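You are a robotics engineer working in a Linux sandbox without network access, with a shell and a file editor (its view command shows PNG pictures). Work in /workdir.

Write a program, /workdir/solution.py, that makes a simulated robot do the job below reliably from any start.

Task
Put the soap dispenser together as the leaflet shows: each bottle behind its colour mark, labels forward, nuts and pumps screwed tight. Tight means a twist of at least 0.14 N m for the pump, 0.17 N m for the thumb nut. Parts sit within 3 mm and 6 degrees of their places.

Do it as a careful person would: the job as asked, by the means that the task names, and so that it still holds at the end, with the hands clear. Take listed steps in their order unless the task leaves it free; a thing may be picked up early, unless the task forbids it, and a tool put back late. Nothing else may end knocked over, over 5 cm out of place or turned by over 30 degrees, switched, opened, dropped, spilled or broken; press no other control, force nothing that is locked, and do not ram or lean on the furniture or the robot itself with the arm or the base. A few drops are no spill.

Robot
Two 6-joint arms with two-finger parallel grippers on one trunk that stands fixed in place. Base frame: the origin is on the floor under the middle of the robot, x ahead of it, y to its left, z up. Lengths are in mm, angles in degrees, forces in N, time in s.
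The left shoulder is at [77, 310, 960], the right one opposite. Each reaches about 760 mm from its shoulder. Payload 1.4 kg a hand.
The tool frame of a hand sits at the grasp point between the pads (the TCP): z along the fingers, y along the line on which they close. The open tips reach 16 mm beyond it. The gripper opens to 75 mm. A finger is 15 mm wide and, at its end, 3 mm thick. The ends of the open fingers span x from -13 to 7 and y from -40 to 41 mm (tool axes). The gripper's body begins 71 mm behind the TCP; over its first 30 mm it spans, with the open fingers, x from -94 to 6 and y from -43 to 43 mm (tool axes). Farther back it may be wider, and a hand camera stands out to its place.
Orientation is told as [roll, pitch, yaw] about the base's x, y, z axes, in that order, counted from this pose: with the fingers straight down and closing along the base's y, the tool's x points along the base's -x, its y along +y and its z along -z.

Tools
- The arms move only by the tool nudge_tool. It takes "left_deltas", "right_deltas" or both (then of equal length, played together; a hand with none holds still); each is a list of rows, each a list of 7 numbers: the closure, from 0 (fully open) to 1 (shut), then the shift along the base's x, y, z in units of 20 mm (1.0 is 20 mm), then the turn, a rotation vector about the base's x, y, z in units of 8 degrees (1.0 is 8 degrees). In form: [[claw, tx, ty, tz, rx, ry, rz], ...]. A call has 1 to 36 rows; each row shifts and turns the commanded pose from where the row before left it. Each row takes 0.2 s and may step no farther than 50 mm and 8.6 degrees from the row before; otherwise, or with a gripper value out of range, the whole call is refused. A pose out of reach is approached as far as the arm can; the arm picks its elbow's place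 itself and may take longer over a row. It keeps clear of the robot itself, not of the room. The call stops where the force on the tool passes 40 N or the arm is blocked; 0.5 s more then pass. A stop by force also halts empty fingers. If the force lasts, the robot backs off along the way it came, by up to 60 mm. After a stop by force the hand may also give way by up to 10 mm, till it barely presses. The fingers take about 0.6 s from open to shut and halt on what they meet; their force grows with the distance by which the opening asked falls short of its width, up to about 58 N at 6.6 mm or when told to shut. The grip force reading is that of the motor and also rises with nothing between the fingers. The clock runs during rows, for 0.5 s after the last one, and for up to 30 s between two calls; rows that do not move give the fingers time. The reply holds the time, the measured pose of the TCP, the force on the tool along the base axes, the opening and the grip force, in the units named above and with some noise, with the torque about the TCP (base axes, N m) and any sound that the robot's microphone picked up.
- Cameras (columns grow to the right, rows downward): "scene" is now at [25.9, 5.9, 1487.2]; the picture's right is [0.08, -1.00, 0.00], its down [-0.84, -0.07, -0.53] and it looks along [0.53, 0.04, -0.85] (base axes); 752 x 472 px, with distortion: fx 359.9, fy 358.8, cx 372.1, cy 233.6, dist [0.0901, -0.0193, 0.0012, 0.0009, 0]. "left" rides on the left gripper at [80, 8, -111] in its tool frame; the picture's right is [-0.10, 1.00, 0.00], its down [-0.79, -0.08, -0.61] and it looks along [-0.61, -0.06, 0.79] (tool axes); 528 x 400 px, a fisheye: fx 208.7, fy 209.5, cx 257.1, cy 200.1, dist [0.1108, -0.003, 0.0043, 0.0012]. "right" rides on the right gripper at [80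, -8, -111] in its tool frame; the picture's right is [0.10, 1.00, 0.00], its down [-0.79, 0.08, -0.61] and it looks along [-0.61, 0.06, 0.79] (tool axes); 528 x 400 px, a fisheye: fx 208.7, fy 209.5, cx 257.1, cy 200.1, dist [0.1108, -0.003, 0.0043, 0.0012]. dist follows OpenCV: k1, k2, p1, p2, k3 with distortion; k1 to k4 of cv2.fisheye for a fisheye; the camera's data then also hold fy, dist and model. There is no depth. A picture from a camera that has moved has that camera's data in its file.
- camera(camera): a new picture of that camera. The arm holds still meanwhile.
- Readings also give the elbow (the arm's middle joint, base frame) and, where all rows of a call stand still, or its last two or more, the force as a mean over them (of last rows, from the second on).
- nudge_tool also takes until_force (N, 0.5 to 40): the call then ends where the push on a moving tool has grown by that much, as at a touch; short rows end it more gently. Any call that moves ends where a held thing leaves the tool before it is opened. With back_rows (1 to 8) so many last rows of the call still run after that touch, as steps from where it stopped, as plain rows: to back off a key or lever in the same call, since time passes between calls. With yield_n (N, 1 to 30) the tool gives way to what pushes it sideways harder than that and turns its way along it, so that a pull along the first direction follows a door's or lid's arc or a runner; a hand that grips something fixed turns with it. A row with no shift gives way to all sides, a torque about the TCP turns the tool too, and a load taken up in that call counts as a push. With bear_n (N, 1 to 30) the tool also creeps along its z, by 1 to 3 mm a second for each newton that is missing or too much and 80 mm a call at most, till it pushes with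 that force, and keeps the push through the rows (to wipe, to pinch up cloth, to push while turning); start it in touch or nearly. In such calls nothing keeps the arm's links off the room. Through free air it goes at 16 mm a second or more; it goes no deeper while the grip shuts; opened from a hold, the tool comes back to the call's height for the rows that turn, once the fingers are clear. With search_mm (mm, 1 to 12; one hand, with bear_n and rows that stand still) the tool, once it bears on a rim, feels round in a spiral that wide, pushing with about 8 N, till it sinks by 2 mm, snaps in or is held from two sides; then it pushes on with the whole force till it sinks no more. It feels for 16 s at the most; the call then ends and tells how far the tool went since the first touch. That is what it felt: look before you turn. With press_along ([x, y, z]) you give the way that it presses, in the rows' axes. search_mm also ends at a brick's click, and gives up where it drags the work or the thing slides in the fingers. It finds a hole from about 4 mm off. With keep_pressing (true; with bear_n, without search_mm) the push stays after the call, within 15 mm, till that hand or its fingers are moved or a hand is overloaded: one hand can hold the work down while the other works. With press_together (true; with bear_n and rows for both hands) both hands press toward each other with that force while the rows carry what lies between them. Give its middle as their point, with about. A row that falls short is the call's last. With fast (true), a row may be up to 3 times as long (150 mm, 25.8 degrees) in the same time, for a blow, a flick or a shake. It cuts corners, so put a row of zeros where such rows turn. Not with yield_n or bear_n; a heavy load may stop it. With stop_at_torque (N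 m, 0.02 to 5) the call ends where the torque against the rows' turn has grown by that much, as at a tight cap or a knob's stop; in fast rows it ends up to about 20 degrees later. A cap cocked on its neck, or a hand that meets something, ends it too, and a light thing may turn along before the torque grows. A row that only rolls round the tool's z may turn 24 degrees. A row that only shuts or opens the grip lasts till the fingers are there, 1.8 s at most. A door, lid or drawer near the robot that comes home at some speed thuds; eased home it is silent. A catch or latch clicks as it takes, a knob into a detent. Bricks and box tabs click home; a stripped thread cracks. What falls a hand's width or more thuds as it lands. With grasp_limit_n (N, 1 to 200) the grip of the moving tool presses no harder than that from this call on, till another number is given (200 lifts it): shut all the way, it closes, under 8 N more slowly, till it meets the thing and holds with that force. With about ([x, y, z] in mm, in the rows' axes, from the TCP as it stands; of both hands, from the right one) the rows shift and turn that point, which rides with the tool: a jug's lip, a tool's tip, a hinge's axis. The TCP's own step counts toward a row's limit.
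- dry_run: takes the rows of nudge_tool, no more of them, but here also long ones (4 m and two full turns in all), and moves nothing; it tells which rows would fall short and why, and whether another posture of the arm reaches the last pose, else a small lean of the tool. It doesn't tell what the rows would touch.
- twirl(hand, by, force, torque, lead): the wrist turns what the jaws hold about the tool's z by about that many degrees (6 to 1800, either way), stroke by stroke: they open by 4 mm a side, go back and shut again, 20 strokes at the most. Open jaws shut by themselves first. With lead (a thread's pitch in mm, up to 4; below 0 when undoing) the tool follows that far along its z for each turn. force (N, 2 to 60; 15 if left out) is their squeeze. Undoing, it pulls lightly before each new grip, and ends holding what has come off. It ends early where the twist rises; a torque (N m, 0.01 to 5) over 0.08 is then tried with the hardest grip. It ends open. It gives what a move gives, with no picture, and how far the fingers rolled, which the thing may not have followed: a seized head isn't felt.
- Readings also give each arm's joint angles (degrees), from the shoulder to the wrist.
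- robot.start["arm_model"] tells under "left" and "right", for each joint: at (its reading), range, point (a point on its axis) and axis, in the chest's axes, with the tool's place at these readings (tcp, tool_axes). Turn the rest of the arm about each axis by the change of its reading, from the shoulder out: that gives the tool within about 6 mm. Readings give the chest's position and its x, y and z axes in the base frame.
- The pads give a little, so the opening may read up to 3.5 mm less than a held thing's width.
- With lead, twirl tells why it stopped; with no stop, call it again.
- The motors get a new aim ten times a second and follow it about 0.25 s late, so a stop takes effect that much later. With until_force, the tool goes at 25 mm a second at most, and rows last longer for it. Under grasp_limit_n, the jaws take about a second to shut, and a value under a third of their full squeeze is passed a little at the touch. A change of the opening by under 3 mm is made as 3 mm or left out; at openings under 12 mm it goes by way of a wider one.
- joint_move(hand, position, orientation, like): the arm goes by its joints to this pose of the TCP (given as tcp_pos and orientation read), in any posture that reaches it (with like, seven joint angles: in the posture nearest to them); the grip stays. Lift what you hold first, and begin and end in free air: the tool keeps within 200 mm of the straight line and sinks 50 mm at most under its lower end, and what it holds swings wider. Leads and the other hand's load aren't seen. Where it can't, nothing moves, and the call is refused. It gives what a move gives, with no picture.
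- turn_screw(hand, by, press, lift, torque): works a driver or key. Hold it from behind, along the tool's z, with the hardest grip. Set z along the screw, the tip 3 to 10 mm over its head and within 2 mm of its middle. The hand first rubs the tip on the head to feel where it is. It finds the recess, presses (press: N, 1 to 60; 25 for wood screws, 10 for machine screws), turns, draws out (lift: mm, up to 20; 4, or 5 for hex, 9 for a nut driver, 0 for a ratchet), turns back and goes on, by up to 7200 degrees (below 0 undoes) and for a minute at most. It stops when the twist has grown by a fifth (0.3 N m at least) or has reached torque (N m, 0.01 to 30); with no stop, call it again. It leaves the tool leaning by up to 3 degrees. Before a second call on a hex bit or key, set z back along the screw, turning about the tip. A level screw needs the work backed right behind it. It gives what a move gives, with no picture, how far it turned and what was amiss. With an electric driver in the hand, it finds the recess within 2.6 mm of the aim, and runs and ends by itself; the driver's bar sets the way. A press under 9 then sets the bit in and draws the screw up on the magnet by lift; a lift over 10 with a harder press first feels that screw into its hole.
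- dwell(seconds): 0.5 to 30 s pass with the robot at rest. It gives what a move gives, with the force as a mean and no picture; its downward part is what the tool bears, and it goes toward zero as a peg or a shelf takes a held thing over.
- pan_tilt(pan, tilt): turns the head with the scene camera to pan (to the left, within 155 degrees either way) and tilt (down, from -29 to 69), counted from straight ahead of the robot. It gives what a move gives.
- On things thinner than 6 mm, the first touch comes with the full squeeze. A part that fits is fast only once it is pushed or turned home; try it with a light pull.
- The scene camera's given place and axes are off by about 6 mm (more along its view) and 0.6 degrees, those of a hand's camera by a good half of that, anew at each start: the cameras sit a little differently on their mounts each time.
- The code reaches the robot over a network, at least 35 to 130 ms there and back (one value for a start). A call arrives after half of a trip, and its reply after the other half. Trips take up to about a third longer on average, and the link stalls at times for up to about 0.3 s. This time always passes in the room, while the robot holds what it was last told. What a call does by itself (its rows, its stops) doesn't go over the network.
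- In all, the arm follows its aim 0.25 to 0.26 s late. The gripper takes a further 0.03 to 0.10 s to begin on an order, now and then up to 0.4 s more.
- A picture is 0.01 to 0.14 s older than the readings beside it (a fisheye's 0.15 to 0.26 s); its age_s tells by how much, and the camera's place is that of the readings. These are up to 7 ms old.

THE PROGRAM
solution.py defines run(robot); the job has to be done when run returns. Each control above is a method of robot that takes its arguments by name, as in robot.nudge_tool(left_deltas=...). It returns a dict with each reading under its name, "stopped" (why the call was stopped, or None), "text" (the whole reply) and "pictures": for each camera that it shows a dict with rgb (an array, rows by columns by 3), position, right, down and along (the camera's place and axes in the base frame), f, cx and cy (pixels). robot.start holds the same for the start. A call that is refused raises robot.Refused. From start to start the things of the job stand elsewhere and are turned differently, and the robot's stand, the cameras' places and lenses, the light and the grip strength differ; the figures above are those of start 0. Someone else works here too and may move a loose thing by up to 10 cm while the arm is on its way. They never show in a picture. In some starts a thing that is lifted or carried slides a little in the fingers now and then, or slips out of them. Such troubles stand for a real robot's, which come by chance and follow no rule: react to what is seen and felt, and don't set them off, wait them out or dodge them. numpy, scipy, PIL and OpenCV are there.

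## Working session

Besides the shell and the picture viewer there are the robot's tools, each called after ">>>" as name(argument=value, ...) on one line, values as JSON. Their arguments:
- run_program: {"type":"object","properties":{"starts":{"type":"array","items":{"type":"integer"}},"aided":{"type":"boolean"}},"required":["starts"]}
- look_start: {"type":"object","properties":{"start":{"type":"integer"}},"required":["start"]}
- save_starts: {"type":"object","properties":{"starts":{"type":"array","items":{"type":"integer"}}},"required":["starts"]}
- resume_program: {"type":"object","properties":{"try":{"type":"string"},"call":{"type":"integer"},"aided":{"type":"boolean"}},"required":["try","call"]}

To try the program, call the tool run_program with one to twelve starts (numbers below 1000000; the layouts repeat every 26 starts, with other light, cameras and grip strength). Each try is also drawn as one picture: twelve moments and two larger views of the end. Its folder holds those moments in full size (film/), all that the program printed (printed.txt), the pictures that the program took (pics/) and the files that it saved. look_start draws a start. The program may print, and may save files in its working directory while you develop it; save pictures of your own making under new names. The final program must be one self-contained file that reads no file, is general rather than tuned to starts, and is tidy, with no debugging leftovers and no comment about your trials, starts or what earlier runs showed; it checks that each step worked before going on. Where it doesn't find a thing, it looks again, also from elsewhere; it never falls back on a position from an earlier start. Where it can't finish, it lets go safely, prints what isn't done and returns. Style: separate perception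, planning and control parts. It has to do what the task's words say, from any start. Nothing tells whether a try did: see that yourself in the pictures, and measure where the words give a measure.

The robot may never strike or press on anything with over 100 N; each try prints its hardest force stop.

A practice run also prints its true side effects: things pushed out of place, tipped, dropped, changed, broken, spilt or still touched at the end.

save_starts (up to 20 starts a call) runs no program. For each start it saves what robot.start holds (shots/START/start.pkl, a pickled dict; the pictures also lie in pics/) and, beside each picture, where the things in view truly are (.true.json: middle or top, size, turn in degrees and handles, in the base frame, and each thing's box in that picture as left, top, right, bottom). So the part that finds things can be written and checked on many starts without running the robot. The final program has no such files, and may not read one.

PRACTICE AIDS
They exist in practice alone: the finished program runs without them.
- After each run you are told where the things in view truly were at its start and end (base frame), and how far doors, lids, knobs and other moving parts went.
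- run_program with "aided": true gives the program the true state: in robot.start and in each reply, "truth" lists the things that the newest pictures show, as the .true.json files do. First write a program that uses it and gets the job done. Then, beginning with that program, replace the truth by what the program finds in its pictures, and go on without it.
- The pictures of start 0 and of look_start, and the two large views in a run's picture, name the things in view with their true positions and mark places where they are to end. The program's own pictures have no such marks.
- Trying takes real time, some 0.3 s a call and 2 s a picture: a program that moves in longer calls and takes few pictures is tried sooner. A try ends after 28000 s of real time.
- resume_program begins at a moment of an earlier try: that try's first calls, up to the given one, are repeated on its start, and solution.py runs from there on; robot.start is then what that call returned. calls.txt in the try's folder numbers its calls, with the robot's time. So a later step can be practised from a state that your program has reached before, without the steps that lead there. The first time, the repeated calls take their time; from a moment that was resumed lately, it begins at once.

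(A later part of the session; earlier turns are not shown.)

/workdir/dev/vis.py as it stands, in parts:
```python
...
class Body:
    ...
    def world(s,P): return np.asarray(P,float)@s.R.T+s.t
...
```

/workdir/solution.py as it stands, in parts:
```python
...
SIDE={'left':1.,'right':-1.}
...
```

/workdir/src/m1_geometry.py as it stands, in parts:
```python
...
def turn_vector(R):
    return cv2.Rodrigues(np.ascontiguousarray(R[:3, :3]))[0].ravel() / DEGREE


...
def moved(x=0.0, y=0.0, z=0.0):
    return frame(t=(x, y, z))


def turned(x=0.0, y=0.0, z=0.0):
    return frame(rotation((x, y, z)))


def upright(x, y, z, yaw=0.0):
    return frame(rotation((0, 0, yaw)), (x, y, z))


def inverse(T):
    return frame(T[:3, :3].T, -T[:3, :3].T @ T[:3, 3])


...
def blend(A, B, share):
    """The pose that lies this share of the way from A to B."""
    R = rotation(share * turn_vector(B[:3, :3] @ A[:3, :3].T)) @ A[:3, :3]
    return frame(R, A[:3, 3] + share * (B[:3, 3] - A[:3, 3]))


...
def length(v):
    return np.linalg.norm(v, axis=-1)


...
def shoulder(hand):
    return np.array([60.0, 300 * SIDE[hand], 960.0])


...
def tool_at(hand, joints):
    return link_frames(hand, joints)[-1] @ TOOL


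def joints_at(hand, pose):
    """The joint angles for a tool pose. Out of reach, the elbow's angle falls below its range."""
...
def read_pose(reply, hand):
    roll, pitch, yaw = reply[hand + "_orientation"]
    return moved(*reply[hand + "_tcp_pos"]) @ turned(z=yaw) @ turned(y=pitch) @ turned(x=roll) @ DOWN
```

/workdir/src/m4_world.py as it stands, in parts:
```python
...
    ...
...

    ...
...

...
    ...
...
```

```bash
        """The camera pose, within so many degrees of the believed one, that best puts points on edges."""
        local = carry(inverse(self.pose), points)
        ahead = local.mean(0) / length(local.mean(0))
        right = np.cross(AXES[1], ahead) / length(np.cross(AXES[1], ahead))
        steps = np.arange(-np.ceil(span / 0.7), span / 0.7 + 1) * 0.7
        swings = np.array([rotation(a * right + b * np.cross(ahead, right)) for a in steps for b in steps])
        trials = []
        for closer in (-12, 0, 12) if span > 4 else (0,):
            for roll in (-5, -2.5, 0, 2.5, 5) if span > 4 else (0,):
                turns = swings @ rotation(roll * ahead)
                scores = self.edge_score(self.through_lens((local - closer * ahead) @ turns), normals, weights, 2)
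                trials.append((scores.max(), frame(turns[scores.argmax()], closer * ahead)))
        return self.pose @ max(trials, key=lambda trial: trial[0])[1]


E
cat > m4_world.py <<'E'
# ==================================================================================================
# Perception: where everything is
# ==================================================================================================

# Means and spreads of an arm's errors. Five rows go by joint: offset, sag per N m, backlash, scale
# error per 50 degrees, and a rest that changes with posture. The last is the pose of its mounting.
ARM_MEANS = np.array([[0, 0, 0, 0, 0, 0], [0, 0.1, -0.05, 0.3, 0.5, -1.0],
                      [-0.16, -0.07, -0.04, -0.07, -0.15, -0.21], [0, -0.3, 0, 0, 0, -0.07],
                      [0, 0, 0, 0, 0, 0], [0, -1.5, -1.5, 0, -1.0, 0]])
ARM_SPREADS = np.array([[1.0, 1.2, 1.5, 2.0, 2.0, 2.0], [0, 0.15, 0.25, 0.6, 1.2, 0.6],
                        [0.04, 0.04, 0.04, 0.04, 0.04, 0.05], [0.15, 0.5, 0.3, 0.5, 0.6, 0.1],
                        [0.07, 0.07, 0.09, 0.12, 0.14, 0.14], [9, 3, 3, 0.25, 0.3, 0.3]])
MID_POSTURE = np.array([0, 15, 100, 55, 0, 0])
HAND_CAMERA_SPREAD = (3.5, 2.5, 3.5, 0.35, 0.35, 0.35)
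SCENE_CAMERA_SPREAD = (6, 6, 10, 0.6, 0.6, 0.6)
DOUBTFUL = 0.3            # an outline that meets edges less than this is left out of a fit

Node = namedtuple("Node", "parent home slots")
Match = namedtuple("Match", "quality share")


def spread_on_plane(shift, yaw):
    return np.array([shift, shift, 0, 0, 0, yaw], float)


def turn_columns(points, axes):
    """The twists (about the base origin) of one degree round each of these axes."""
    return np.vstack([np.cross(points, axes).T * DEGREE, axes.T])


def offset_frame(home, offset):
    return frame(rotation(offset[3:]) @ home[:3, :3], home[:3, 3] + offset[:3])


class World:
    """A tree of frames whose errors share one Kalman filter.

    The roots are the base (None) and the two tools ("left", "right"). A part hangs on the base,
    on the holder once it is fitted, or on a tool while it is held.
    """

    def __init__(self, start):
        self.state, self.covariance = np.zeros(0), np.zeros((0, 0))
        self.nodes, self.shapes = {}, {}
        self.arm_slots, self.joints, self.play, self.openings = {}, {}, {}, {}
        for hand in SIDE:
            self.arm_slots[hand] = self._allot(36)
            self._reset(self.arm_slots[hand], ARM_MEANS.ravel(), ARM_SPREADS.ravel())
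            tool = read_pose(start, hand)
            self.joints[hand], self.play[hand] = joints_at(hand, tool), np.zeros(6)
            self.openings[hand] = start[hand + "_gripper_width"]
            mount = inverse(tool) @ picture_pose(start["pictures"][hand])
            self.put(hand + " camera", mount, HAND_CAMERA_SPREAD, hand)
            self.put(hand + " fingers", frame(), np.zeros(6), hand)

    def copy(self):
        other = copy.copy(self)
        other.__dict__ = {name: value.copy() for name, value in self.__dict__.items()}
        return other

    def _allot(self, count):
        self.state, self.covariance = np.pad(self.state, (0, count)), np.pad(self.covariance, (0, count))
        return np.arange(len(self.state) - count, len(self.state))

    def _reset(self, slots, values, spreads):
        self.state[slots] = values
        self.covariance[slots] = self.covariance[:, slots] = 0
        self.covariance[slots, slots] = np.square(spreads)

    # ---- frames

    def put(self, name, pose, spread, parent=None, shape=None):
        """Believe anew that a thing has this pose in its parent's frame."""
        slots = self.nodes[name].slots if name in self.nodes else self._allot(6)
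        self.nodes[name] = Node(parent, pose, slots)
        self._reset(slots, 0, spread)
        if shape is not None:
            self.shapes[name] = shape

    def loosen(self, name, spread):
        slots = self.nodes[name].slots
        self.covariance[slots, slots] += np.square(spread)

    def forget(self, name):
        self.shapes.pop(name, None)

    def parent(self, name):
        return self.nodes[name].parent

    def pose(self, name, within=None):
        if within is not None:
            return inverse(self.pose(within)) @ self.pose(name)
        if name is None:
            return frame()
        if name in SIDE:
            return self.true_links(name, self.joints[name], self.play[name])[-1] @ TOOL
        node = self.nodes[name]
        return self.pose(node.parent) @ offset_frame(node.home, self.state[node.slots])

    def jacobian(self, name):
        """The twist of a frame, about the base origin, for a unit of each state."""
        if name is None:
            return np.zeros((6, len(self.state)))
        if name in SIDE:
            J, slots = self.jacobian(None), self.arm_slots[name]
            joints, play = self.joints[name], self.play[name]
            columns = turn_columns(*joint_axes(self.true_links(name, joints, play)))
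            J[:, slots[:30]] = np.hstack([columns * row for row in self._factors(name, joints, play)])
            J[:, slots[30:]] = np.hstack([np.eye(6, 3), turn_columns(shoulder(name), AXES)])
            return J
        node = self.nodes[name]
        J, axes = self.jacobian(node.parent), self.pose(node.parent)[:3, :3]
        J[:3, node.slots[:3]] = axes
        J[:, node.slots[3:]] = turn_columns(self.pose(name)[:3, 3], axes.T)
        return J

    def relative_jacobian(self, name, other, point):
        J = self.jacobian(name) - self.jacobian(other)
        J[:3] += np.cross(J[3:].T, point).T * DEGREE
        return J

    def doubt(self, name, other):
        """Standard deviations of one frame's pose against another's, along and about the base axes."""
        J = self.relative_jacobian(name, other, self.pose(name)[:3, 3])
        return np.sqrt(np.maximum(np.diag(J @ self.covariance @ J.T), 0))

    # ---- arms

    @staticmethod
    def _factors(hand, joints, play):
        return np.array([np.ones(6), weight_torques(link_frames(hand, joints)), play,
                         (joints - MID_POSTURE) / 50, np.ones(6)])

    def _joint_errors(self, hand, joints, play):
        return (self.state[self.arm_slots[hand][:30]].reshape(5, 6) * self._factors(hand, joints, play)).sum(0)

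    def _mounting(self, hand):
        home = moved(*shoulder(hand))
        return offset_frame(home, self.state[self.arm_slots[hand][30:]]) @ inverse(home)

    def true_links(self, hand, joints, play):
        mounting = self._mounting(hand)
        return [mounting @ T for T in link_frames(hand, joints + self._joint_errors(hand, joints, play))]

    def motor_joints(self, hand, pose, play=np.zeros(6)):
        """The joint readings at which the tool truly has this pose."""
        joints = true = joints_at(hand, inverse(self._mounting(hand)) @ pose)
        for _ in range(3):
            joints = true - self._joint_errors(hand, joints, play)
        return joints

    def arm_moved(self, hand, joints, play, opening):
        travel = length(joints - self.joints[hand]) + 2 * length(play - self.play[hand])
        kept, slots = np.exp(-travel / 40), self.arm_slots[hand][24:30]
        self.state[slots] *= kept
        self.covariance[slots] *= kept
        self.covariance[:, slots] *= kept
        self.covariance[slots, slots] += (1 - kept ** 2) * ARM_SPREADS[4] ** 2
        self.joints[hand], self.play[hand], self.openings[hand] = joints, play, opening

    # ---- pictures

    def view(self, picture, camera):
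        view = View(picture, camera + " camera")
        if camera not in SIDE and (view.camera not in self.nodes
                                   or abs(self.nodes[view.camera].home - view.pose)[:3, :3].max() > 0.01):
            self.put(view.camera, view.pose, SCENE_CAMERA_SPREAD)
        view.pose = self.pose(view.camera)
        if camera in SIDE:
            self._fit(view, {camera + " fingers": finger_shape(camera, self.openings[camera])}, region=view.valid)
            view.cover([carry(self.pose(camera), corners) for corners in finger_corners(camera, self.openings[camera])])
        return view

    def solids(self, *without):
        return [(shape, self.pose(name)) for name, shape in self.shapes.items() if name not in without]

    def observe(self, view, names=None):
        """Learn from a picture. Returns how well each thing in it matched, and how much of it showed."""
        view.pose = self.pose(view.camera)
        shapes = {name: self.shapes[name] for name in names or self.shapes
                  if view.outline(self.shapes[name], self.pose(name)).weights.sum() > 4}
        return self._fit(view, shapes, guess=self._first_guess(view, shapes))

    def _first_guess(self, view, shapes):
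        """Where the camera's aim is too uncertain for a local fit, search for it."""
        names = [name for name in shapes if self.parent(name) not in SIDE]
        if not names:
            return None
        span = min(self.doubt(name, view.camera)[:3].max() / view.pixel_size(self.pose(name)[:3, 3])
                   for name in names) / view.focal[0] / DEGREE * 3
        outlines = [view.outline(shapes[name], self.pose(name), self.solids(name)) for name in names]
        points = np.vstack([carry(self.pose(name), o.points) for name, o in zip(names, outlines)])
        if span < 1.2 or len(points) < 40:
            return None
        some = slice(None, None, 1 + len(points) // 400)
        aimed = view.aimed(points[some], np.vstack([o.normals for o in outlines])[some],
                           np.concatenate([o.weights for o in outlines])[some], min(span, 9))
        change, middle = view.pose @ inverse(aimed), points.mean(0)
        J = np.mean([self.relative_jacobian(name, view.camera, middle) for name in names], 0)
        spread = J @ self.covariance @ J.T + np.diag([1, 1, 1, 1.5, 1.5, 1.5]) ** 2
        twist = np.r_[carry(change, middle) - middle, turn_vector(change)]
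        return self.state + self.covariance @ J.T @ np.linalg.solve(spread, twist)

    def _fit(self, view, shapes, guess=None, region=None):
        """An iterated Kalman update on the outlines' distances from edges, from coarse to fine."""
        region = view.free if region is None else region
        prior, covariance, matches = self.state, self.covariance, {}
        self.state = prior if guess is None else guess
        for blur in (4, 2.5, 1.5, 1, 0.7):
            view.pose = self.pose(view.camera)
            outlines = {name: view.outline(shape, self.pose(name), self.solids(name) if name in self.shapes else (),
                                           region) for name, shape in shapes.items()}
            outlines = {name: o for name, o in outlines.items() if len(o.points) > 5}
            edges = {name: view.edges_near(o, int(np.ceil(2.5 * blur)), region) for name, o in outlines.items()}
            for _ in range(3 if outlines else 0):
                view.pose = self.pose(view.camera)
                size = 6 * len(outlines)
                J, information, pull = np.zeros((size, len(prior))), np.zeros((size, size)), np.zeros(size)
                for i, (name, outline) in enumerate(outlines.items()):
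                    at, pose = slice(6 * i, 6 * i + 6), self.pose(name)
                    J[at] = self.relative_jacobian(name, view.camera, pose[:3, 3])
                    information[at, at], pull[at], quality = edge_evidence(view, pose, outline, *edges[name], blur)
                    matches[name] = Match(quality, outline.share)
                gain = self.covariance @ J.T @ np.linalg.inv(np.eye(size) + information @ J @ self.covariance @ J.T)
                self.state = prior + gain @ (pull + information @ J @ (self.state - prior))
                covariance = self.covariance - gain @ information @ J @ self.covariance
        self.covariance = (covariance + covariance.T) / 2
        view.pose = self.pose(view.camera)
        return matches


def edge_evidence(view, pose, outline, offsets, strengths, blur):
    """What the edges near an outline say of a part's twist: information, pull, and the match's quality."""
    points = carry(pose, outline.points)
    offsets = offsets - ((view.project(points) - outline.pixels) * outline.normals).sum(1)[:, None]
    votes = strengths * np.exp(-0.5 * (offsets / blur) ** 2)
    total = votes.sum(1)
    weights = outline.weights * total / (total + 0.15)
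    quality = weights.sum() / outline.weights.sum()
    weights = weights / (1 + blur ** 2) * (quality > DOUBTFUL)
    slopes = view.pixel_slopes(points, outline.normals)
    rows = np.hstack([slopes, np.cross(points - pose[:3, 3], slopes) * DEGREE])
    information = rows.T @ (rows * weights[:, None])
    pull = 1.3 * rows.T @ (weights * (votes * offsets).sum(1) / (total + 1e-9))
    # The model's own errors do not average out over the samples: they set a floor, most of all in depth.
    middle = points.mean(0)
    sight, size = middle - view.pose[:3, 3], length(points - middle).mean() + 2
    floor = 0.2 * view.pixel_size(middle)
    noise = np.diag([floor] * 3 + [floor / size / DEGREE] * 3) ** 2
    noise[:3, :3] += np.outer(sight, sight) * (0.8 * floor / size) ** 2
    damping = np.linalg.inv(np.eye(6) + information @ noise)
    return damping @ information, damping @ pull, quality


E
cd /workdir && cat > tmp/lib.py <<'E'
import glob,json,pickle,time,sys,os
for _f in sorted(glob.glob('/workdir/src/m*.py')): exec(compile(open(_f).read(),_f,'exec'))
np.set_printoptions(suppress=True,linewidth=200,precision=2)
def truth(s):
    T={}
    for c in ('scene','left','right'):
        for t in json.load(open(f'/workdir/shots/{s%26}/pics/000_{c}.true.json'))['things']: T[(t['name'],tuple(t['centre']))]=t
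    return list(T.values())
def true_poses(tr):
    out={};n={'pump':0,'nut':0}
    for t in tr:
        k={'dispenser holder':'holder','lock plate':'plate','thumb nut':'nut','drip pan':'pan','pump':'pump','bottle board':'bottle board','pump board':'pump board','shampoo refill bottle':'orange bottle','conditioner refill bottle':'white bottle','body wash refill bottle':'green bottle'}.get(t['name'])
        if not k: continue
        T=upright(*t['centre'][:2],t['foot_top_z'][0],t['yaw'])
        if k=='pump': T=T@moved(0,5.5,60)
        if k in n: n[k]+=1;k+=f' {n[k]}'
        out[k]=T
    return out
def shape_of(k):
    return holder_shape() if k=='holder' else board_shape(k[0]=='p') if 'board' in k else bottle_shape() if 'bottle' in k else plate_shape() if k=='plate' else pan_shape() if k=='pan' else nut_shape() if 'nut' in k else pump_shape()
def draw(world,view,names=None,sc=2,crop=True,rgb=None,pad=15):
    O=[view.outline(world.shapes[n],world.pose(n),world.solids(n)) for n in names or world.shapes];uv=np.vstack([o.pixels for o in O]);h,w=view.free.shape
    x0,y0,x1,y1=0,0,w,h
    if crop and len(uv): x0,y0=np.maximum(uv.min(0)-pad,0).astype(int);x1,y1=np.minimum(uv.max(0)+pad,[w,h]).astype(int)
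    im=(255*np.clip(view.light/view.middle*.3,0,1)**(1/2.2)*(.6+.4*view.free[...,None])).astype(np.uint8)
    im=cv2.resize(np.ascontiguousarray(im[y0:y1,x0:x1,::-1]),None,fx=sc,fy=sc,interpolation=cv2.INTER_CUBIC)
    for u,v in uv: cv2.circle(im,(int(((u-x0+.5)*sc-.5)*16),int(((v-y0+.5)*sc-.5)*16)),11,(255,0,255),-1,cv2.LINE_AA,4)
    return im
def tile(ims,cols,f='/workdir/tmp/a.png',maxw=1600):
    ims=list(ims);rows=[]
    for i in range(0,len(ims),cols):
        h=max(m.shape[0] for m in ims[i:i+cols]);rows.append(np.hstack([cv2.copyMakeBorder(m,0,h-m.shape[0],0,2,0) for m in ims[i:i+cols]]))
    w=max(r.shape[1] for r in rows);m=np.vstack([cv2.copyMakeBorder(r,0,2,0,w-r.shape[1],0) for r in rows])
    if w>maxw: m=cv2.resize(m,None,fx=maxw/w,fy=maxw/w,interpolation=cv2.INTER_AREA)
    cv2.imwrite(f,m)
E
cat > tmp/t1.py <<'E'
exec(open('tmp/lib.py').read())
for s in (3,13,18):
    L=pickle.load(open(f'runs/006_start{s}/log.pkl','rb'));W=World(L[0]['start']);TP=true_poses(truth(s));rng=np.random.default_rng(0)
    for k,T in TP.items(): W.put(k,moved(*rng.normal(0,1.5,2))@T@turned(z=rng.normal(0,1.5)),spread_on_plane(5,3),None,shape_of(k))
    ims=[]
    for i,e in enumerate(L[1:]):
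        h=e['hand'];q=joints_at(h,read_pose(e['read'],h));W.arm_moved(h,q,np.clip(W.play[h]+(q-W.joints[h])/.2,-1,1),e['read'][h+'_gripper_width'])
        t=time.time();v=W.view(e['pic'],e['cam']);before=W.pose('holder',h)@np.eye(4);T0=W.pose(h);sd=W.doubt(h,'holder');H0=W.pose('holder');m=W.observe(v)
        d=inverse(W.pose(h,'holder'))@(inverse(H0)@T0)
        if s==18 or i%6==0: print(i,e['cam'],'%.1fs'%(time.time()-t),'pred err',d[:3,3].round(1),turn_vector(d).round(1),'sd',sd[:3].round(1),' '.join('%s:%.2f/%.1f'%(k.split()[0][:3]+k[-1],*x) for k,x in m.items()))
        if i in (0,1,17,24,25,44): ims.append(draw(W,v,crop=False,sc=1))
    A=W.pose('holder')@inverse(TP['holder'])
    for k,T in TP.items(): print('  ',k,(W.pose(k)[:3,3]-(A@T)[:3,3]).round(1),round(wrap(heading(W.pose(k))-heading(A@T)),1),end=';')
    print()
tile(ims,3)
E
python3 tmp/t1.py
```

```text
0 left 0.8s pred err [2.8 0.2 2.2] [ 0.3 -1.9 -1. ] sd [15.4 12.5 15.3] holr:0.75/0.8 plae:0.78/0.8 pum1:0.70/0.9 pum2:0.71/0.9 pum3:0.58/0.9 nut2:0.72/1.0 pumd:0.73/0.8
6 left 0.5s pred err [0.3 0.1 0.1] [-0.1  0.1  0.1] sd [0.9 0.8 0.8] holr:0.75/0.8 orae:0.74/1.0 gree:0.81/0.1 plae:0.75/1.0 pum1:0.79/0.3 pum3:0.58/0.8 nut1:0.67/1.0 nut2:0.59/1.0 botd:0.82/0.2 pumd:0.68/0.7
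12 left 0.6s pred err [ 0.2 -0.2  0.1] [0. 0. 0.] sd [0.7 0.7 0.7] holr:0.76/0.7 orae:0.76/1.0 whie:0.60/0.2 gree:0.75/0.3 plae:0.86/0.9 pum1:0.80/0.4 pum2:0.60/1.0 pum3:0.67/0.9 nut1:0.77/1.0 nut2:0.76/1.0 botd:0.86/0.3 pumd:0.74/0.6
18 left 0.3s pred err [ 0.3  0.6 -0.3] [ 0.1  0.  -0.1] sd [1.  0.9 0.8] holr:0.71/0.3 orae:0.78/0.9 whie:0.71/0.9 gree:0.71/1.0 pann:0.65/0.4 botd:0.85/0.4
24 right 0.7s pred err [ 0.3 -0.3 -1.3] [-0.4  0.9 -1.2] sd [15.3  9.9 13.2] holr:0.51/0.0 plae:0.86/0.9 pum1:0.76/1.0 pum2:0.76/1.0 nut1:0.82/1.0 nut2:0.79/1.0 pumd:0.82/0.7
30 right 0.6s pred err [ 0.7  0.  -0. ] [0.2 0.3 0.2] sd [0.9 0.9 0.9] holr:0.74/0.9 orae:0.73/0.6 whie:0.62/0.6 gree:0.69/1.0 plae:0.84/0.9 pann:0.79/0.9 pum1:0.74/0.9 pum2:0.77/0.6 pum3:0.77/1.0 nut2:0.82/1.0 botd:0.81/0.6 pumd:0.79/0.6
36 right 0.6s pred err [ 1.2 -0.2  0.4] [0.1 0.1 0.2] sd [1.2 0.9 1.1] holr:0.77/0.8 orae:0.77/1.0 whie:0.58/0.8 gree:0.71/1.0 plae:0.87/0.7 pann:0.77/1.0 pum1:0.77/1.0 pum2:0.70/1.0 pum3:0.74/0.2 botd:0.85/0.6 pumd:0.71/0.5
42 right 0.4s pred err [-1.2  0.1 -0.2] [ 0.1 -0.2  0.3] sd [0.8 0.7 0.9] holr:0.77/0.9 orae:0.73/1.0 whie:0.66/1.0 gree:0.71/1.0 pann:0.83/0.1 botd:0.82/0.5
   holder [0. 0. 0.] 0.0;   orange bottle [-3.1  0.4  0. ] 0.8;   white bottle [-3.5 -0.6  0. ] 0.1;   green bottle [-3.  -0.5  0. ] -0.6;   plate [0.2 0.1 0. ] 0.5;   pan [-4.1 -1.5  0. ] -0.2;   pump 1 [0.3 1.3 0. ] 0.6;   pump 2 [0.5 0.7 0. ] 1.7;   pump 3 [0.8 1.2 0. ] -0.4;   nut 1 [1.2 0.2 0. ] 0.8;   nut 2 [0.9 0.5 0. ] 0.2;   bottle board [-3.6 -1.1  0. ] 0.1;   pump board [0.7 0.1 0. ] 0.5;
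0 left 0.8s pred err [0.9 1.4 1.4] [ 1.6 -1.7  1.2] sd [15.6 11.6 12.7] holr:0.77/1.0 plae:0.84/0.6 pum1:0.70/0.7 nut1:0.75/1.0 nut2:0.75/0.6 pumd:0.84/0.5 botd:0.78/0.2
6 left 0.4s pred err [-0.8  0.4  0.1] [-0.  -0.1  0. ] sd [1. 1. 1.] holr:0.80/0.7 plae:0.81/0.8 pum2:0.76/0.5 pum3:0.68/0.9 nut1:0.75/0.7 nut2:0.75/1.0 pumd:0.79/0.6
12 left 0.5s pred err [-0.1  0.   0.1] [0.  0.  0.1] sd [0.6 0.6 0.6] holr:0.82/0.9 orae:0.86/0.2 plae:0.81/0.7 pum1:0.73/0.9 pum2:0.75/0.5 pum3:0.61/0.1 nut1:0.70/0.3 pumd:0.77/0.7 botd:0.71/0.2
18 left 0.4s pred err [-0.   0.  -0.1] [ 0. -0. -0.] sd [0.9 0.7 0.7] holr:0.77/0.7 orae:0.74/1.0 whie:0.72/1.0 gree:0.74/0.3 plae:0.81/0.0 pann:0.85/1.0 pumd:0.86/0.1 botd:0.84/0.7
24 right 0.8s pred err [-0.8 -3.7  0.4] [ 1.4  1.6 -1.7] sd [15.5 10.4 15.1] holr:0.74/0.6 orae:0.76/0.8 whie:0.53/0.1 gree:0.83/0.2 plae:0.84/0.8 pum1:0.73/1.0 pum2:0.73/1.0 nut1:0.81/1.0 nut2:0.84/1.0 pumd:0.80/0.6 botd:0.84/0.3
30 right 0.6s pred err [ 0.2 -0.8 -0.4] [0.1 0.  0.2] sd [1.  0.8 0.8] holr:0.71/0.8 orae:0.74/1.0 whie:0.70/0.1 gree:0.76/0.4 plae:0.83/0.9 pann:0.83/0.3 pum2:0.72/1.0 pum3:0.73/1.0 nut1:0.83/1.0 nut2:0.77/1.0 pumd:0.81/0.7 botd:0.84/0.4
36 right 0.5s pred err [0.6 0.8 0.6] [-0.1  0.1  0.1] sd [1.3 1.1 1.5] holr:0.69/1.0 orae:0.71/1.0 whie:0.56/0.7 gree:0.69/0.9 plae:0.86/0.1 pann:0.70/0.7 pum1:0.71/0.6 pumd:0.57/0.2 botd:0.82/0.7
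42 right 0.4s pred err [-0.2 -0.6 -0.5] [ 0.2  0.  -0. ] sd [0.7 0.7 0.9] holr:0.77/1.0 orae:0.76/1.0 whie:0.70/0.8 gree:0.72/1.0 plae:0.85/0.4 pann:0.72/0.5 pumd:0.55/0.1 botd:0.84/0.5
   holder [-0. -0.  0.] 0.0;   orange bottle [-2.3  0.3  0. ] 0.1;   white bottle [-2.5  0.5  0. ] 0.2;   green bottle [-1.3 -0.2  0. ] 0.6;   plate [1.2 0.8 0. ] 0.2;   pan [-1.4 -0.6  0. ] 0.6;   pump 1 [1.2 1.4 0. ] 0.0;   pump 2 [1.8 1.5 0. ] -0.3;   pump 3 [1.4 1.8 0. ] 0.7;   nut 1 [1.9 0.9 0. ] 0.6;   nut 2 [2.5 0.8 0. ] 0.0;   pump board [1.6 0.3 0. ] 0.3;   bottle board [-2.1 -0.3  0. ] 0.8;
0 left 0.8s pred err [5.5 0.5 3.4] [ 2.8 -0.4  1.7] sd [15.4 12.2 15.4] holr:0.80/1.0 gree:0.77/0.6 plae:0.84/0.4 pann:0.56/1.0 pum1:0.67/0.8 pum2:0.55/0.4 pum3:0.63/0.1 botd:0.72/0.3 pumd:0.77/0.4
1 left 0.3s pred err [ 0.2  0.9 -0.3] [-0.2  0.1  0.1] sd [1.6 1.8 2. ] holr:0.80/1.0 plae:0.84/0.5 pann:0.76/0.1 pum1:0.69/0.7 pum2:0.85/0.1 pumd:0.69/0.4
2 left 0.4s pred err [-0.3 -0.3 -0.1] [0.1 0.  0.2] sd [1.  1.  1.2] holr:0.77/1.0 orae:0.80/0.2 plae:0.80/0.8 pum1:0.70/0.3 nut1:0.72/1.0 nut2:0.73/0.6 botd:0.69/0.1 pumd:0.81/0.5
3 left 0.4s pred err [ 1.  -1.1  0.8] [ 0.3  0.2 -0. ] sd [1.2 1.1 1.7] holr:0.80/0.6 plae:0.79/1.0 pum1:0.66/0.8 pum2:0.68/0.5 nut1:0.75/1.0 nut2:0.73/1.0 pumd:0.81/0.7
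4 left 0.4s pred err [-0.1  0.  -0.1] [ 0. -0.  0.] sd [0.9 0.8 0.9] holr:0.78/1.0 plae:0.82/0.7 pum1:0.59/0.8 pum2:0.75/0.3 pum3:0.43/0.1 nut1:0.74/0.4 botd:0.76/0.1 pumd:0.80/0.6
5 left 0.4s pred err [-0.  -0.3  0.2] [ 0.1  0.  -0.1] sd [0.8 0.8 0.8] holr:0.79/0.8 plae:0.82/0.9 pum1:0.63/0.8 pum2:0.49/0.8 pum3:0.56/0.1 nut1:0.74/1.0 pumd:0.77/0.6
6 left 0.3s pred err [ 0.2  0.4 -0.5] [-0.   0.1  0.2] sd [0.9 0.9 1. ] holr:0.76/1.0 orae:0.83/0.2 plae:0.84/0.5 botd:0.72/0.2 pumd:0.83/0.3
7 left 0.4s pred err [-0.1  0.3 -0.1] [-0. -0. -0.] sd [0.8 1.  1.1] holr:0.80/0.6 plae:0.82/0.7 pum1:0.69/0.8 pum2:0.68/0.9 pum3:0.66/0.8 nut1:0.74/1.0 nut2:0.75/1.0 pumd:0.79/0.6
8 left 0.6s pred err [ 0.1 -0.4 -0.2] [ 0.1 -0.1 -0.1] sd [0.8 0.8 0.8] holr:0.79/1.0 orae:0.78/1.0 whie:0.80/0.2 gree:0.75/0.2 plae:0.80/0.6 pum1:0.71/0.8 pum2:0.70/0.9 pum3:0.67/0.9 nut1:0.66/0.7 nut2:0.64/1.0 botd:0.71/0.3 pumd:0.79/0.6
9 left 0.5s pred err [ 0.3 -0.4  0. ] [0. 0. 0.] sd [1.  0.9 1. ] holr:0.78/0.9 orae:0.78/1.0 whie:0.82/0.1 plae:0.79/0.3 pum1:0.70/0.8 pum2:0.73/0.9 pum3:0.73/0.8 botd:0.71/0.2 pumd:0.78/0.5
10 left 0.5s pred err [ 0.  -0.3 -0.2] [-0.   0.  -0.1] sd [1.  0.9 1.1] holr:0.80/0.9 orae:0.57/0.0 plae:0.83/0.9 pum1:0.69/0.9 pum2:0.59/0.8 pum3:0.66/0.8 nut1:0.70/1.0 nut2:0.78/1.0 botd:0.71/0.1 pumd:0.78/0.7
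11 left 0.5s pred err [ 0.5 -0.3 -0.2] [ 0.1  0.  -0. ] sd [0.9 0.8 1.2] holr:0.75/1.0 orae:0.79/0.8 whie:0.75/0.6 gree:0.78/1.0 plae:0.86/0.1 pum1:0.77/0.9 pum2:0.68/0.9 pum3:0.80/0.1 botd:0.71/0.4 pumd:0.78/0.4
12 left 0.6s pred err [-0.4 -0.4  0.1] [ 0.  -0.1  0. ] sd [0.8 0.8 0.8] holr:0.78/1.0 orae:0.77/1.0 whie:0.77/0.9 gree:0.72/0.9 plae:0.83/0.4 pum1:0.74/0.9 pum2:0.65/0.9 pum3:0.72/0.9 nut2:0.74/0.9 botd:0.67/0.3 pumd:0.78/0.5
13 left 0.4s pred err [ 0.2  0.  -0.1] [-0.   0.1 -0.1] sd [0.7 0.7 0.9] holr:0.76/1.0 orae:0.76/0.4 whie:0.80/0.4 gree:0.79/1.0 pann:0.78/0.5 pum1:0.77/0.9 botd:0.73/0.4 pumd:0.75/0.2
14 left 0.4s pred err [-0.1 -0.  -0.1] [-0.  0. -0.] sd [0.7 0.9 0.9] holr:0.81/1.0 orae:0.74/0.5 whie:0.79/0.4 gree:0.79/1.0 pann:0.74/0.6 pum1:0.76/0.9 pum2:0.83/0.0 botd:0.74/0.4 pumd:0.81/0.2
15 left 0.6s pred err [0.2 0.1 0.2] [-0.  0. -0.] sd [0.7 0.7 0.7] holr:0.79/1.0 orae:0.78/1.0 whie:0.70/0.9 gree:0.78/1.0 plae:0.83/0.4 pann:0.42/0.4 pum1:0.72/0.9 pum2:0.64/0.9 pum3:0.65/0.6 nut2:0.62/0.4 botd:0.71/0.4 pumd:0.77/0.5
16 left 0.3s pred err [0.5 0.  0.1] [-0.   0.2 -0.1] sd [1.2 1.  1.2] holr:0.77/0.2 orae:0.70/1.0 whie:0.77/1.0 gree:0.83/0.2 pann:0.72/0.9 botd:0.83/0.7
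17 left 0.6s pred err [0.3 0.4 0. ] [-0.   0.1  0. ] sd [0.9 0.9 0.8] holr:0.72/1.0 orae:0.70/1.0 whie:0.74/1.0 gree:0.73/1.0 plae:0.66/0.6 pann:0.71/0.7 pum1:0.86/0.1 pum2:0.80/0.1 pum3:0.72/0.1 nut2:0.59/1.0 botd:0.78/0.5 pumd:0.78/0.4
18 left 0.4s pred err [-0.   0.5 -0. ] [-0.  -0.   0.1] sd [0.9 0.7 0.7] holr:0.67/0.2 orae:0.72/0.9 whie:0.74/1.0 gree:0.74/1.0 plae:0.70/0.5 pann:0.73/1.0 botd:0.79/0.5 pumd:0.86/0.2
19 left 0.5s pred err [-0.9 -0.1 -0.3] [0.1 0.  0. ] sd [1.  0.8 1. ] holr:0.73/1.0 orae:0.78/0.8 whie:0.72/1.0 gree:0.79/1.0 plae:0.50/0.0 pann:0.86/0.5 pum1:0.69/0.7 botd:0.79/0.6 pumd:0.72/0.2
20 left 0.3s pred err [0.  0.6 0.3] [-0.1 -0.   0. ] sd [0.9 0.9 0.8] holr:0.72/0.6 orae:0.69/1.0 whie:0.64/1.0 gree:0.71/1.0 pann:0.73/0.2 botd:0.81/0.5
21 left 0.6s pred err [-0.3  0.3  0.2] [-0. -0.  0.] sd [0.8 0.7 0.8] holr:0.73/1.0 orae:0.75/1.0 whie:0.79/1.0 gree:0.69/1.0 plae:0.63/0.5 pann:0.75/0.6 pum1:0.86/0.2 pum2:0.56/0.1 pum3:0.82/0.1 nut2:0.61/1.0 botd:0.84/0.3 pumd:0.73/0.5
22 left 0.3s pred err [ 0.   0.  -0.4] [ 0.   0.  -0.1] sd [0.8 0.7 0.8] holr:0.71/0.3 orae:0.69/1.0 whie:0.72/1.0 gree:0.78/1.0 pann:0.80/0.1 botd:0.83/0.4
23 left 0.3s pred err [ 0.   0.1 -0.4] [0. 0. 0.] sd [0.8 0.7 0.8] orae:0.74/0.9 whie:0.66/1.0 gree:0.80/0.4 pann:0.82/0.3 botd:0.84/0.4
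24 right 0.7s pred err [ 1.4  1.3 -2.6] [-2.8 -0.  -0.3] sd [15.2  9.9 15.7] holr:0.72/0.2 plae:0.87/1.0 pum1:0.73/1.0 pum2:0.72/0.7 pum3:0.74/0.3 nut1:0.83/1.0 nut2:0.81/1.0 pumd:0.81/0.8
25 right 0.7s pred err [-1.6  0.1 -2.6] [-0.1 -0.1  0.1] sd [3.  1.4 4.7] holr:0.74/1.0 orae:0.72/0.8 whie:0.69/0.1 gree:0.84/0.1 plae:0.82/1.0 pum1:0.84/0.4 pum2:0.73/0.8 pum3:0.75/1.0 nut1:0.83/1.0 nut2:0.85/1.0 botd:0.81/0.2 pumd:0.81/0.7
26 right 0.4s pred err [0.1 0.9 0.6] [-0.2 -0.1 -0. ] sd [1.3 1.1 1.2] holr:0.79/0.6 plae:0.84/0.9 pum1:0.75/1.0 pum2:0.72/1.0 pum3:0.66/0.4 nut1:0.83/1.0 nut2:0.82/1.0 pumd:0.83/0.6
27 right 0.6s pred err [-0.1 -0.2  0. ] [ 0.1 -0.   0.1] sd [1.  0.8 0.9] holr:0.74/0.8 orae:0.72/0.9 whie:0.61/0.7 gree:0.71/1.0 plae:0.82/1.0 pann:0.76/1.0 pum1:0.76/1.0 pum2:0.69/0.6 pum3:0.85/0.4 nut1:0.83/1.0 nut2:0.83/1.0 botd:0.84/0.6 pumd:0.82/0.7
28 right 0.4s pred err [ 0.3 -0.3 -0.4] [0.1 0.1 0. ] sd [1.  0.9 0.8] holr:0.81/0.1 plae:0.84/1.0 pann:0.84/0.6 pum1:0.83/0.5 pum2:0.71/0.7 pum3:0.85/0.3 nut1:0.78/1.0 nut2:0.84/1.0 botd:0.84/0.2 pumd:0.79/0.8
29 right 0.5s pred err [ 0.4 -0.2 -0.2] [-0.   0.1 -0.1] sd [0.9 0.9 0.8] holr:0.75/0.9 orae:0.62/0.2 plae:0.85/0.8 pum1:0.73/1.0 pum2:0.76/0.6 pum3:0.74/1.0 nut1:0.82/1.0 nut2:0.79/1.0 botd:0.82/0.2 pumd:0.79/0.7
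30 right 0.6s pred err [-0.4 -0.3 -0.2] [ 0.1 -0.1  0.1] sd [0.8 0.7 0.7] holr:0.74/0.3 orae:0.64/0.1 whie:0.53/0.1 gree:0.81/0.4 plae:0.82/1.0 pann:0.83/1.0 pum1:0.73/1.0 pum2:0.71/0.7 pum3:0.70/0.7 nut1:0.82/1.0 nut2:0.82/1.0 botd:0.84/0.6 pumd:0.79/0.8
31 right 0.6s pred err [0.2 0.2 0.3] [-0.   0.1  0.1] sd [0.8 0.6 0.7] holr:0.75/0.7 orae:0.66/0.3 whie:0.68/0.4 gree:0.75/1.0 plae:0.83/1.0 pann:0.83/1.0 pum1:0.73/1.0 pum2:0.75/0.7 pum3:0.75/1.0 nut1:0.80/1.0 nut2:0.83/1.0 botd:0.81/0.6 pumd:0.79/0.7
32 right 0.5s pred err [ 0.3  0.2 -0.2] [-0.   0.1  0.1] sd [1.  0.8 0.8] holr:0.73/0.4 plae:0.86/1.0 pann:0.83/1.0 pum1:0.71/0.9 pum2:0.84/0.3 pum3:0.75/1.0 nut1:0.85/1.0 nut2:0.79/1.0 botd:0.85/0.3 pumd:0.80/0.7
33 right 0.6s pred err [-0.3 -0.5 -0.6] [ 0.1 -0.  -0.1] sd [0.9 0.8 1. ] holr:0.75/0.6 orae:0.64/0.1 whie:0.76/0.1 gree:0.79/0.3 plae:0.85/0.9 pann:0.73/1.0 pum1:0.73/0.9 pum2:0.76/1.0 pum3:0.77/1.0 nut1:0.87/0.1 nut2:0.80/1.0 botd:0.84/0.6 pumd:0.79/0.6
34 right 0.4s pred err [-0.1  0.  -0.2] [-0.  -0.   0.1] sd [0.9 0.8 0.9] holr:0.71/0.4 plae:0.87/1.0 pum1:0.72/0.9 pum2:0.74/1.0 pum3:0.72/1.0 nut1:0.81/1.0 nut2:0.87/1.0 pumd:0.79/0.7
35 right 0.4s pred err [ 0.1 -0.3 -0.5] [0.  0.  0.1] sd [0.8 0.8 0.8] holr:0.70/0.4 plae:0.87/1.0 pum1:0.73/0.9 pum2:0.71/0.9 pum3:0.75/1.0 nut1:0.80/1.0 nut2:0.82/1.0 pumd:0.78/0.7
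36 right 0.5s pred err [-0.   0.3 -0.2] [-0.  -0.1  0.1] sd [1.4 1.1 1.5] holr:0.80/0.9 orae:0.80/1.0 whie:0.75/0.8 gree:0.76/1.0 plae:0.85/0.4 pann:0.76/0.6 pum1:0.75/0.8 pum2:0.69/0.7 botd:0.82/0.4 pumd:0.81/0.4
37 right 0.5s pred err [2.  1.3 0.1] [-0.1  0.1 -0.3] sd [0.7 0.7 0.8] holr:0.79/0.9 orae:0.80/1.0 whie:0.75/0.9 gree:0.75/1.0 plae:0.85/0.4 pum1:0.75/0.7 pum2:0.84/0.4 pum3:0.80/0.1 botd:0.78/0.2 pumd:0.78/0.4
38 right 0.5s pred err [-0.9 -0.8  0.1] [ 0.1 -0.1  0.1] sd [0.9 0.9 1. ] holr:0.77/1.0 orae:0.76/0.9 whie:0.72/0.8 gree:0.76/1.0 plae:0.87/0.2 pann:0.79/1.0 pum1:0.76/1.0 botd:0.82/0.7 pumd:0.80/0.3
39 right 0.5s pred err [ 0.2 -0.2  0.2] [-0.   0.   0.1] sd [0.8 0.8 0.9] holr:0.77/1.0 orae:0.70/0.7 whie:0.66/0.8 gree:0.79/1.0 plae:0.87/0.2 pann:0.85/1.0 pum1:0.77/1.0 pum2:0.77/0.6 botd:0.81/0.7 pumd:0.79/0.3
40 right 0.4s pred err [-0.4  0.5 -0.2] [-0.1 -0.1 -0. ] sd [0.8 0.8 0.9] holr:0.80/1.0 gree:0.79/0.8 plae:0.87/0.1 pann:0.82/1.0 pum1:0.75/1.0 botd:0.83/0.6 pumd:0.75/0.2
41 right 0.4s pred err [-0.2 -0.8 -0.4] [ 0.2 -0.   0.1] sd [0.8 0.8 0.9] holr:0.77/0.9 whie:0.78/0.1 gree:0.83/0.4 plae:0.83/0.2 pann:0.74/0.7 botd:0.76/0.2 pumd:0.80/0.1
42 right 0.3s pred err [-0.1 -0.2  0. ] [ 0.1 -0.  -0. ] sd [0.7 0.8 1. ] holr:0.76/0.9 orae:0.72/0.8 gree:0.85/0.3 pann:0.78/1.0 botd:0.81/0.6
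43 right 0.4s pred err [ 0.1 -0.1 -0.3] [-0.   0.   0.1] sd [0.8 0.9 1. ] holr:0.77/0.8 orae:0.78/0.4 gree:0.82/0.2 plae:0.86/1.0 pann:0.78/0.2 pum1:0.60/0.2 botd:0.77/0.3 pumd:0.79/0.3
44 scene 0.6s pred err [-0. -0.  0.] [ 0.  0. -0.] sd [1.2 1.  0.8] holr:0.76/1.0 orae:0.72/1.0 whie:0.60/1.0 gree:0.68/1.0 plae:0.87/1.0 pann:0.80/1.0 pum1:0.70/1.0 pum2:0.71/1.0 pum3:0.70/1.0 nut1:0.76/1.0 nut2:0.78/1.0 botd:0.76/0.8 pumd:0.78/0.9
   holder [0. 0. 0.] 0.0;   orange bottle [-1.3  0.2  0. ] 1.0;   white bottle [-1.5  0.6  0. ] 0.1;   green bottle [-1.2 -0.8  0. ] 0.1;   plate [ 1.8 -0.2  0. ] 0.6;   pan [-0.9 -0.7  0. ] 0.6;   pump 1 [2. 1. 0.] 0.3;   pump 2 [1.9 1.1 0. ] 0.4;   pump 3 [1.8 1.3 0. ] 0.9;   nut 1 [ 1.8 -0.   0. ] 0.7;   nut 2 [2.6 0.7 0. ] 0.2;   bottle board [-2.1 -0.4  0. ] 0.1;   pump board [1.7 0.1 0. ] 0.6;
```

```bash
cd /workdir/src && cat > m6_arm.py <<'E'
# ==================================================================================================
# Control
# ==================================================================================================

FULL_OPENING = 75.0
TRAVEL_STEP = np.array([4.0, 4, 4, 6, 6, 8])      # degrees of each joint in one row
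BACKSWING = np.array([0.9, 0.9, 0.9, 0.9, 1.2, 1.2])
FRICTION = np.array([[-0.45, -1.3, -0.85, -0.55, -0.55, -0.53], [0.45, 0.9, 0.6, 0.55, 0.55, 0.53]])


class Trouble(Exception):
    """A step did not work out."""


def eased(count):
    """Shares of a move, one for each row, that start and end gently."""
    t = np.arange(1, count + 1) / count
    return 0.4 * t + 0.6 * t * t * (3 - 2 * t)


class Arm:
    """One arm. It is sent to true poses; the world model turns them into motor angles.

    A joint stops short of its command by its friction, so each command leads by what that joint
    was last seen to trail in that direction.
    """

    def __init__(self, robot, world, hand):
        self.robot, self.world, self.hand = robot, world, hand
        self.reply = robot.start
        self.command = read_pose(robot.start, hand)
        self.aim = self.joints.copy()
        self.way = np.ones(6)
        self.trail = FRICTION.copy()
        self.closure = 0.0

    @property
    def joints(self):
        return self.world.joints[self.hand]

    @property
    def pose(self):
        return self.world.pose(self.hand)

    @property
    def opening(self):
        return self.reply[self.hand + "_gripper_width"]

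    def _take(self, reply, play):
        self.reply = reply
        self.world.arm_moved(self.hand, joints_at(self.hand, read_pose(reply, self.hand)), play, self.opening)

    def _send(self, commands, rest, play, **options):
        """Play commanded joint angles, one row each unless a step is too long for a row."""
        rows = []
        for joints in commands:
            pose = tool_at(self.hand, joints)
            shift, turn = pose[:3, 3] - self.command[:3, 3], turn_vector(pose[:3, :3] @ self.command[:3, :3].T)
            count = 1 + int(max(length(shift) / 49, length(turn) / 8.5))
            rows += [[self.closure, *(shift / 20 / count).tolist(), *(turn / 8 / count).tolist()]] * count
            self.command = pose
        rows += [[self.closure] + [0.0] * 6] * rest
        for first in range(0, len(rows), 36):
            reply = self.robot.nudge_tool(**{self.hand + "_deltas": rows[first:first + 36]}, **options)
            self._take(reply, play)
            if reply["stopped"]:
                self.command, self.aim = read_pose(reply, self.hand), self.joints.copy()
                return False
        return True

    def follow(self, path, rest=1, free=True, **options):
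        """Go through these motor angles. In free air, learn from where the joints end."""
        play, commands, run = self.world.play[self.hand], [], np.zeros(6)
        for joints in path:
            step = np.where((joints - self.aim) * self.way > -0.1, self.way * np.maximum((joints - self.aim) * self.way, 0),
                            joints - self.aim)
            run = np.where(step * self.way < 0, 0, run) + abs(step)
            self.way = np.where(step * self.way < 0, -self.way, self.way)
            self.aim = self.aim + step
            play = np.clip(play + step / 0.2, -1, 1)
            commands.append(self.aim + self.trail[(self.way > 0).astype(int), range(6)])
        done = self._send(commands, rest, play, **options)
        if done and free:
            self.trail[(self.way > 0).astype(int), range(6)] += 0.6 * (run > 0.6) * np.clip(self.aim - self.joints, -1, 1)
        return done

    def joint_line(self, start, end, pace=1.0):
        count = max(2, int(np.ceil((abs(end - start) / TRAVEL_STEP).max() / pace)))
        return [start + (end - start) * share for share in eased(count)]

    def straight_line(self, start, end, step):
        """Motor angles along the straight line between two true poses."""
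        span = max(length(end[:3, 3] - start[:3, 3]), 2.5 * length(turn_vector(inverse(start) @ end)))
        path = [self.world.motor_joints(self.hand, blend(start, end, share))
                for share in eased(max(2, int(np.ceil(span / step))))]
        return path

    def settle(self, pose, rise=12.0, swing=1.0, rows=4):
        """Come to a pose from a little above it, with every joint moving, so that none is left stuck."""
        end = self.world.motor_joints(self.hand, pose)
        way = end - self.world.motor_joints(self.hand, moved(z=rise) @ pose)
        way = np.where(abs(way) > 0.25, np.sign(way), (1, 1, 1, 1, -1, 1)) * np.maximum(abs(way), swing * BACKSWING)
        end = self.world.motor_joints(self.hand, pose, np.sign(way))
        return self.follow(self.joint_line(self.aim, end - way) + [end - way]
                           + [end - way * (1 - (i + 1) / rows) for i in range(rows)], rest=2)

    def grip(self, opening, **options):
        self.closure = float(np.clip(1 - opening / FULL_OPENING, 0, 1))
        self._send([], 3, self.world.play[self.hand], **options)

    def look(self, camera=None):
        camera = camera or self.hand
        return self.world.view(self.robot.camera(camera=camera)["pictures"][camera], camera)


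def hand_pose(hand, point, tilt=0.0, spin=0.0):
    """A tool pose at this point with the fingers tilted away from the shoulder."""
    x, y = np.subtract(point, shoulder(hand))[:2]
    return upright(*point, np.arctan2(y, x) / DEGREE) @ turned(y=-tilt) @ turned(z=spin) @ DOWN


E
cd /workdir && cat > tmp/devtools.py <<'E'
import pickle,time
np.set_printoptions(suppress=True,linewidth=200,precision=2)
LOG=[]
def save(): pickle.dump(LOG,open('log.pkl','wb'))
E
sed -n '/^def true_poses/,/^def tile/p' tmp/lib.py | head -n -1 >> tmp/devtools.py
cat > tmp/e8.py <<'E'
def run(robot):
    W=World(robot.start);rng=np.random.default_rng(0)
    for h,p,tilt,spin in (('left',(330,120,900),0,20),('left',(450,130,900),0,-70),('right',(400,90,930),25,0)):
        A=Arm(robot,W,h) if h=='right' or spin==20 else A
        T=hand_pose(h,p,tilt,spin)
        A.follow(A.joint_line(A.aim,W.motor_joints(h,moved(z=30)@T)))
        for rise,swing,rows in ((12,1,4),(12,1,2),(20,1.7,3),(20,1.7,8)):
            E=[];Q=[]
            for k in range(7):
                G=moved(*rng.normal(0,2,3))@T;A.settle(G,rise,swing,rows);E.append(A.pose[:3,3]-G[:3,3]);Q.append(A.joints-A.aim)
            E=np.array(E);print(h,p,rise,swing,rows,'first',E[0].round(1),'rms',np.sqrt((E[2:]**2).mean(0)).round(2),np.sqrt((np.array(Q)[2:]**2).mean(0)).round(2),'trail',A.trail[(A.way>0).astype(int),range(6)].round(2))
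        E=[]
        for k in range(4):
            A.settle(T);e0=A.pose[:3,3]-T[:3,3];A.follow(A.straight_line(T,moved(z=-15)@T,4),rest=2);E.append(A.pose[:3,3]-T[:3,3]+[0,0,15]-e0)
        print('descent',np.array(E).round(1).tolist())
        if spin!=20: A.follow(A.joint_line(A.aim,np.array([40*SIDE[h],5,100,75,0,0])))
E
cat > mk.sh <<'E'
#!/bin/bash
# mk.sh experiment.py : build an experimental solution.py
cd /workdir; cat src/m*.py tmp/devtools.py "$@" > solution.py
E
chmod +x mk.sh; ./mk.sh tmp/e8.py
```

```text
(no output)
```

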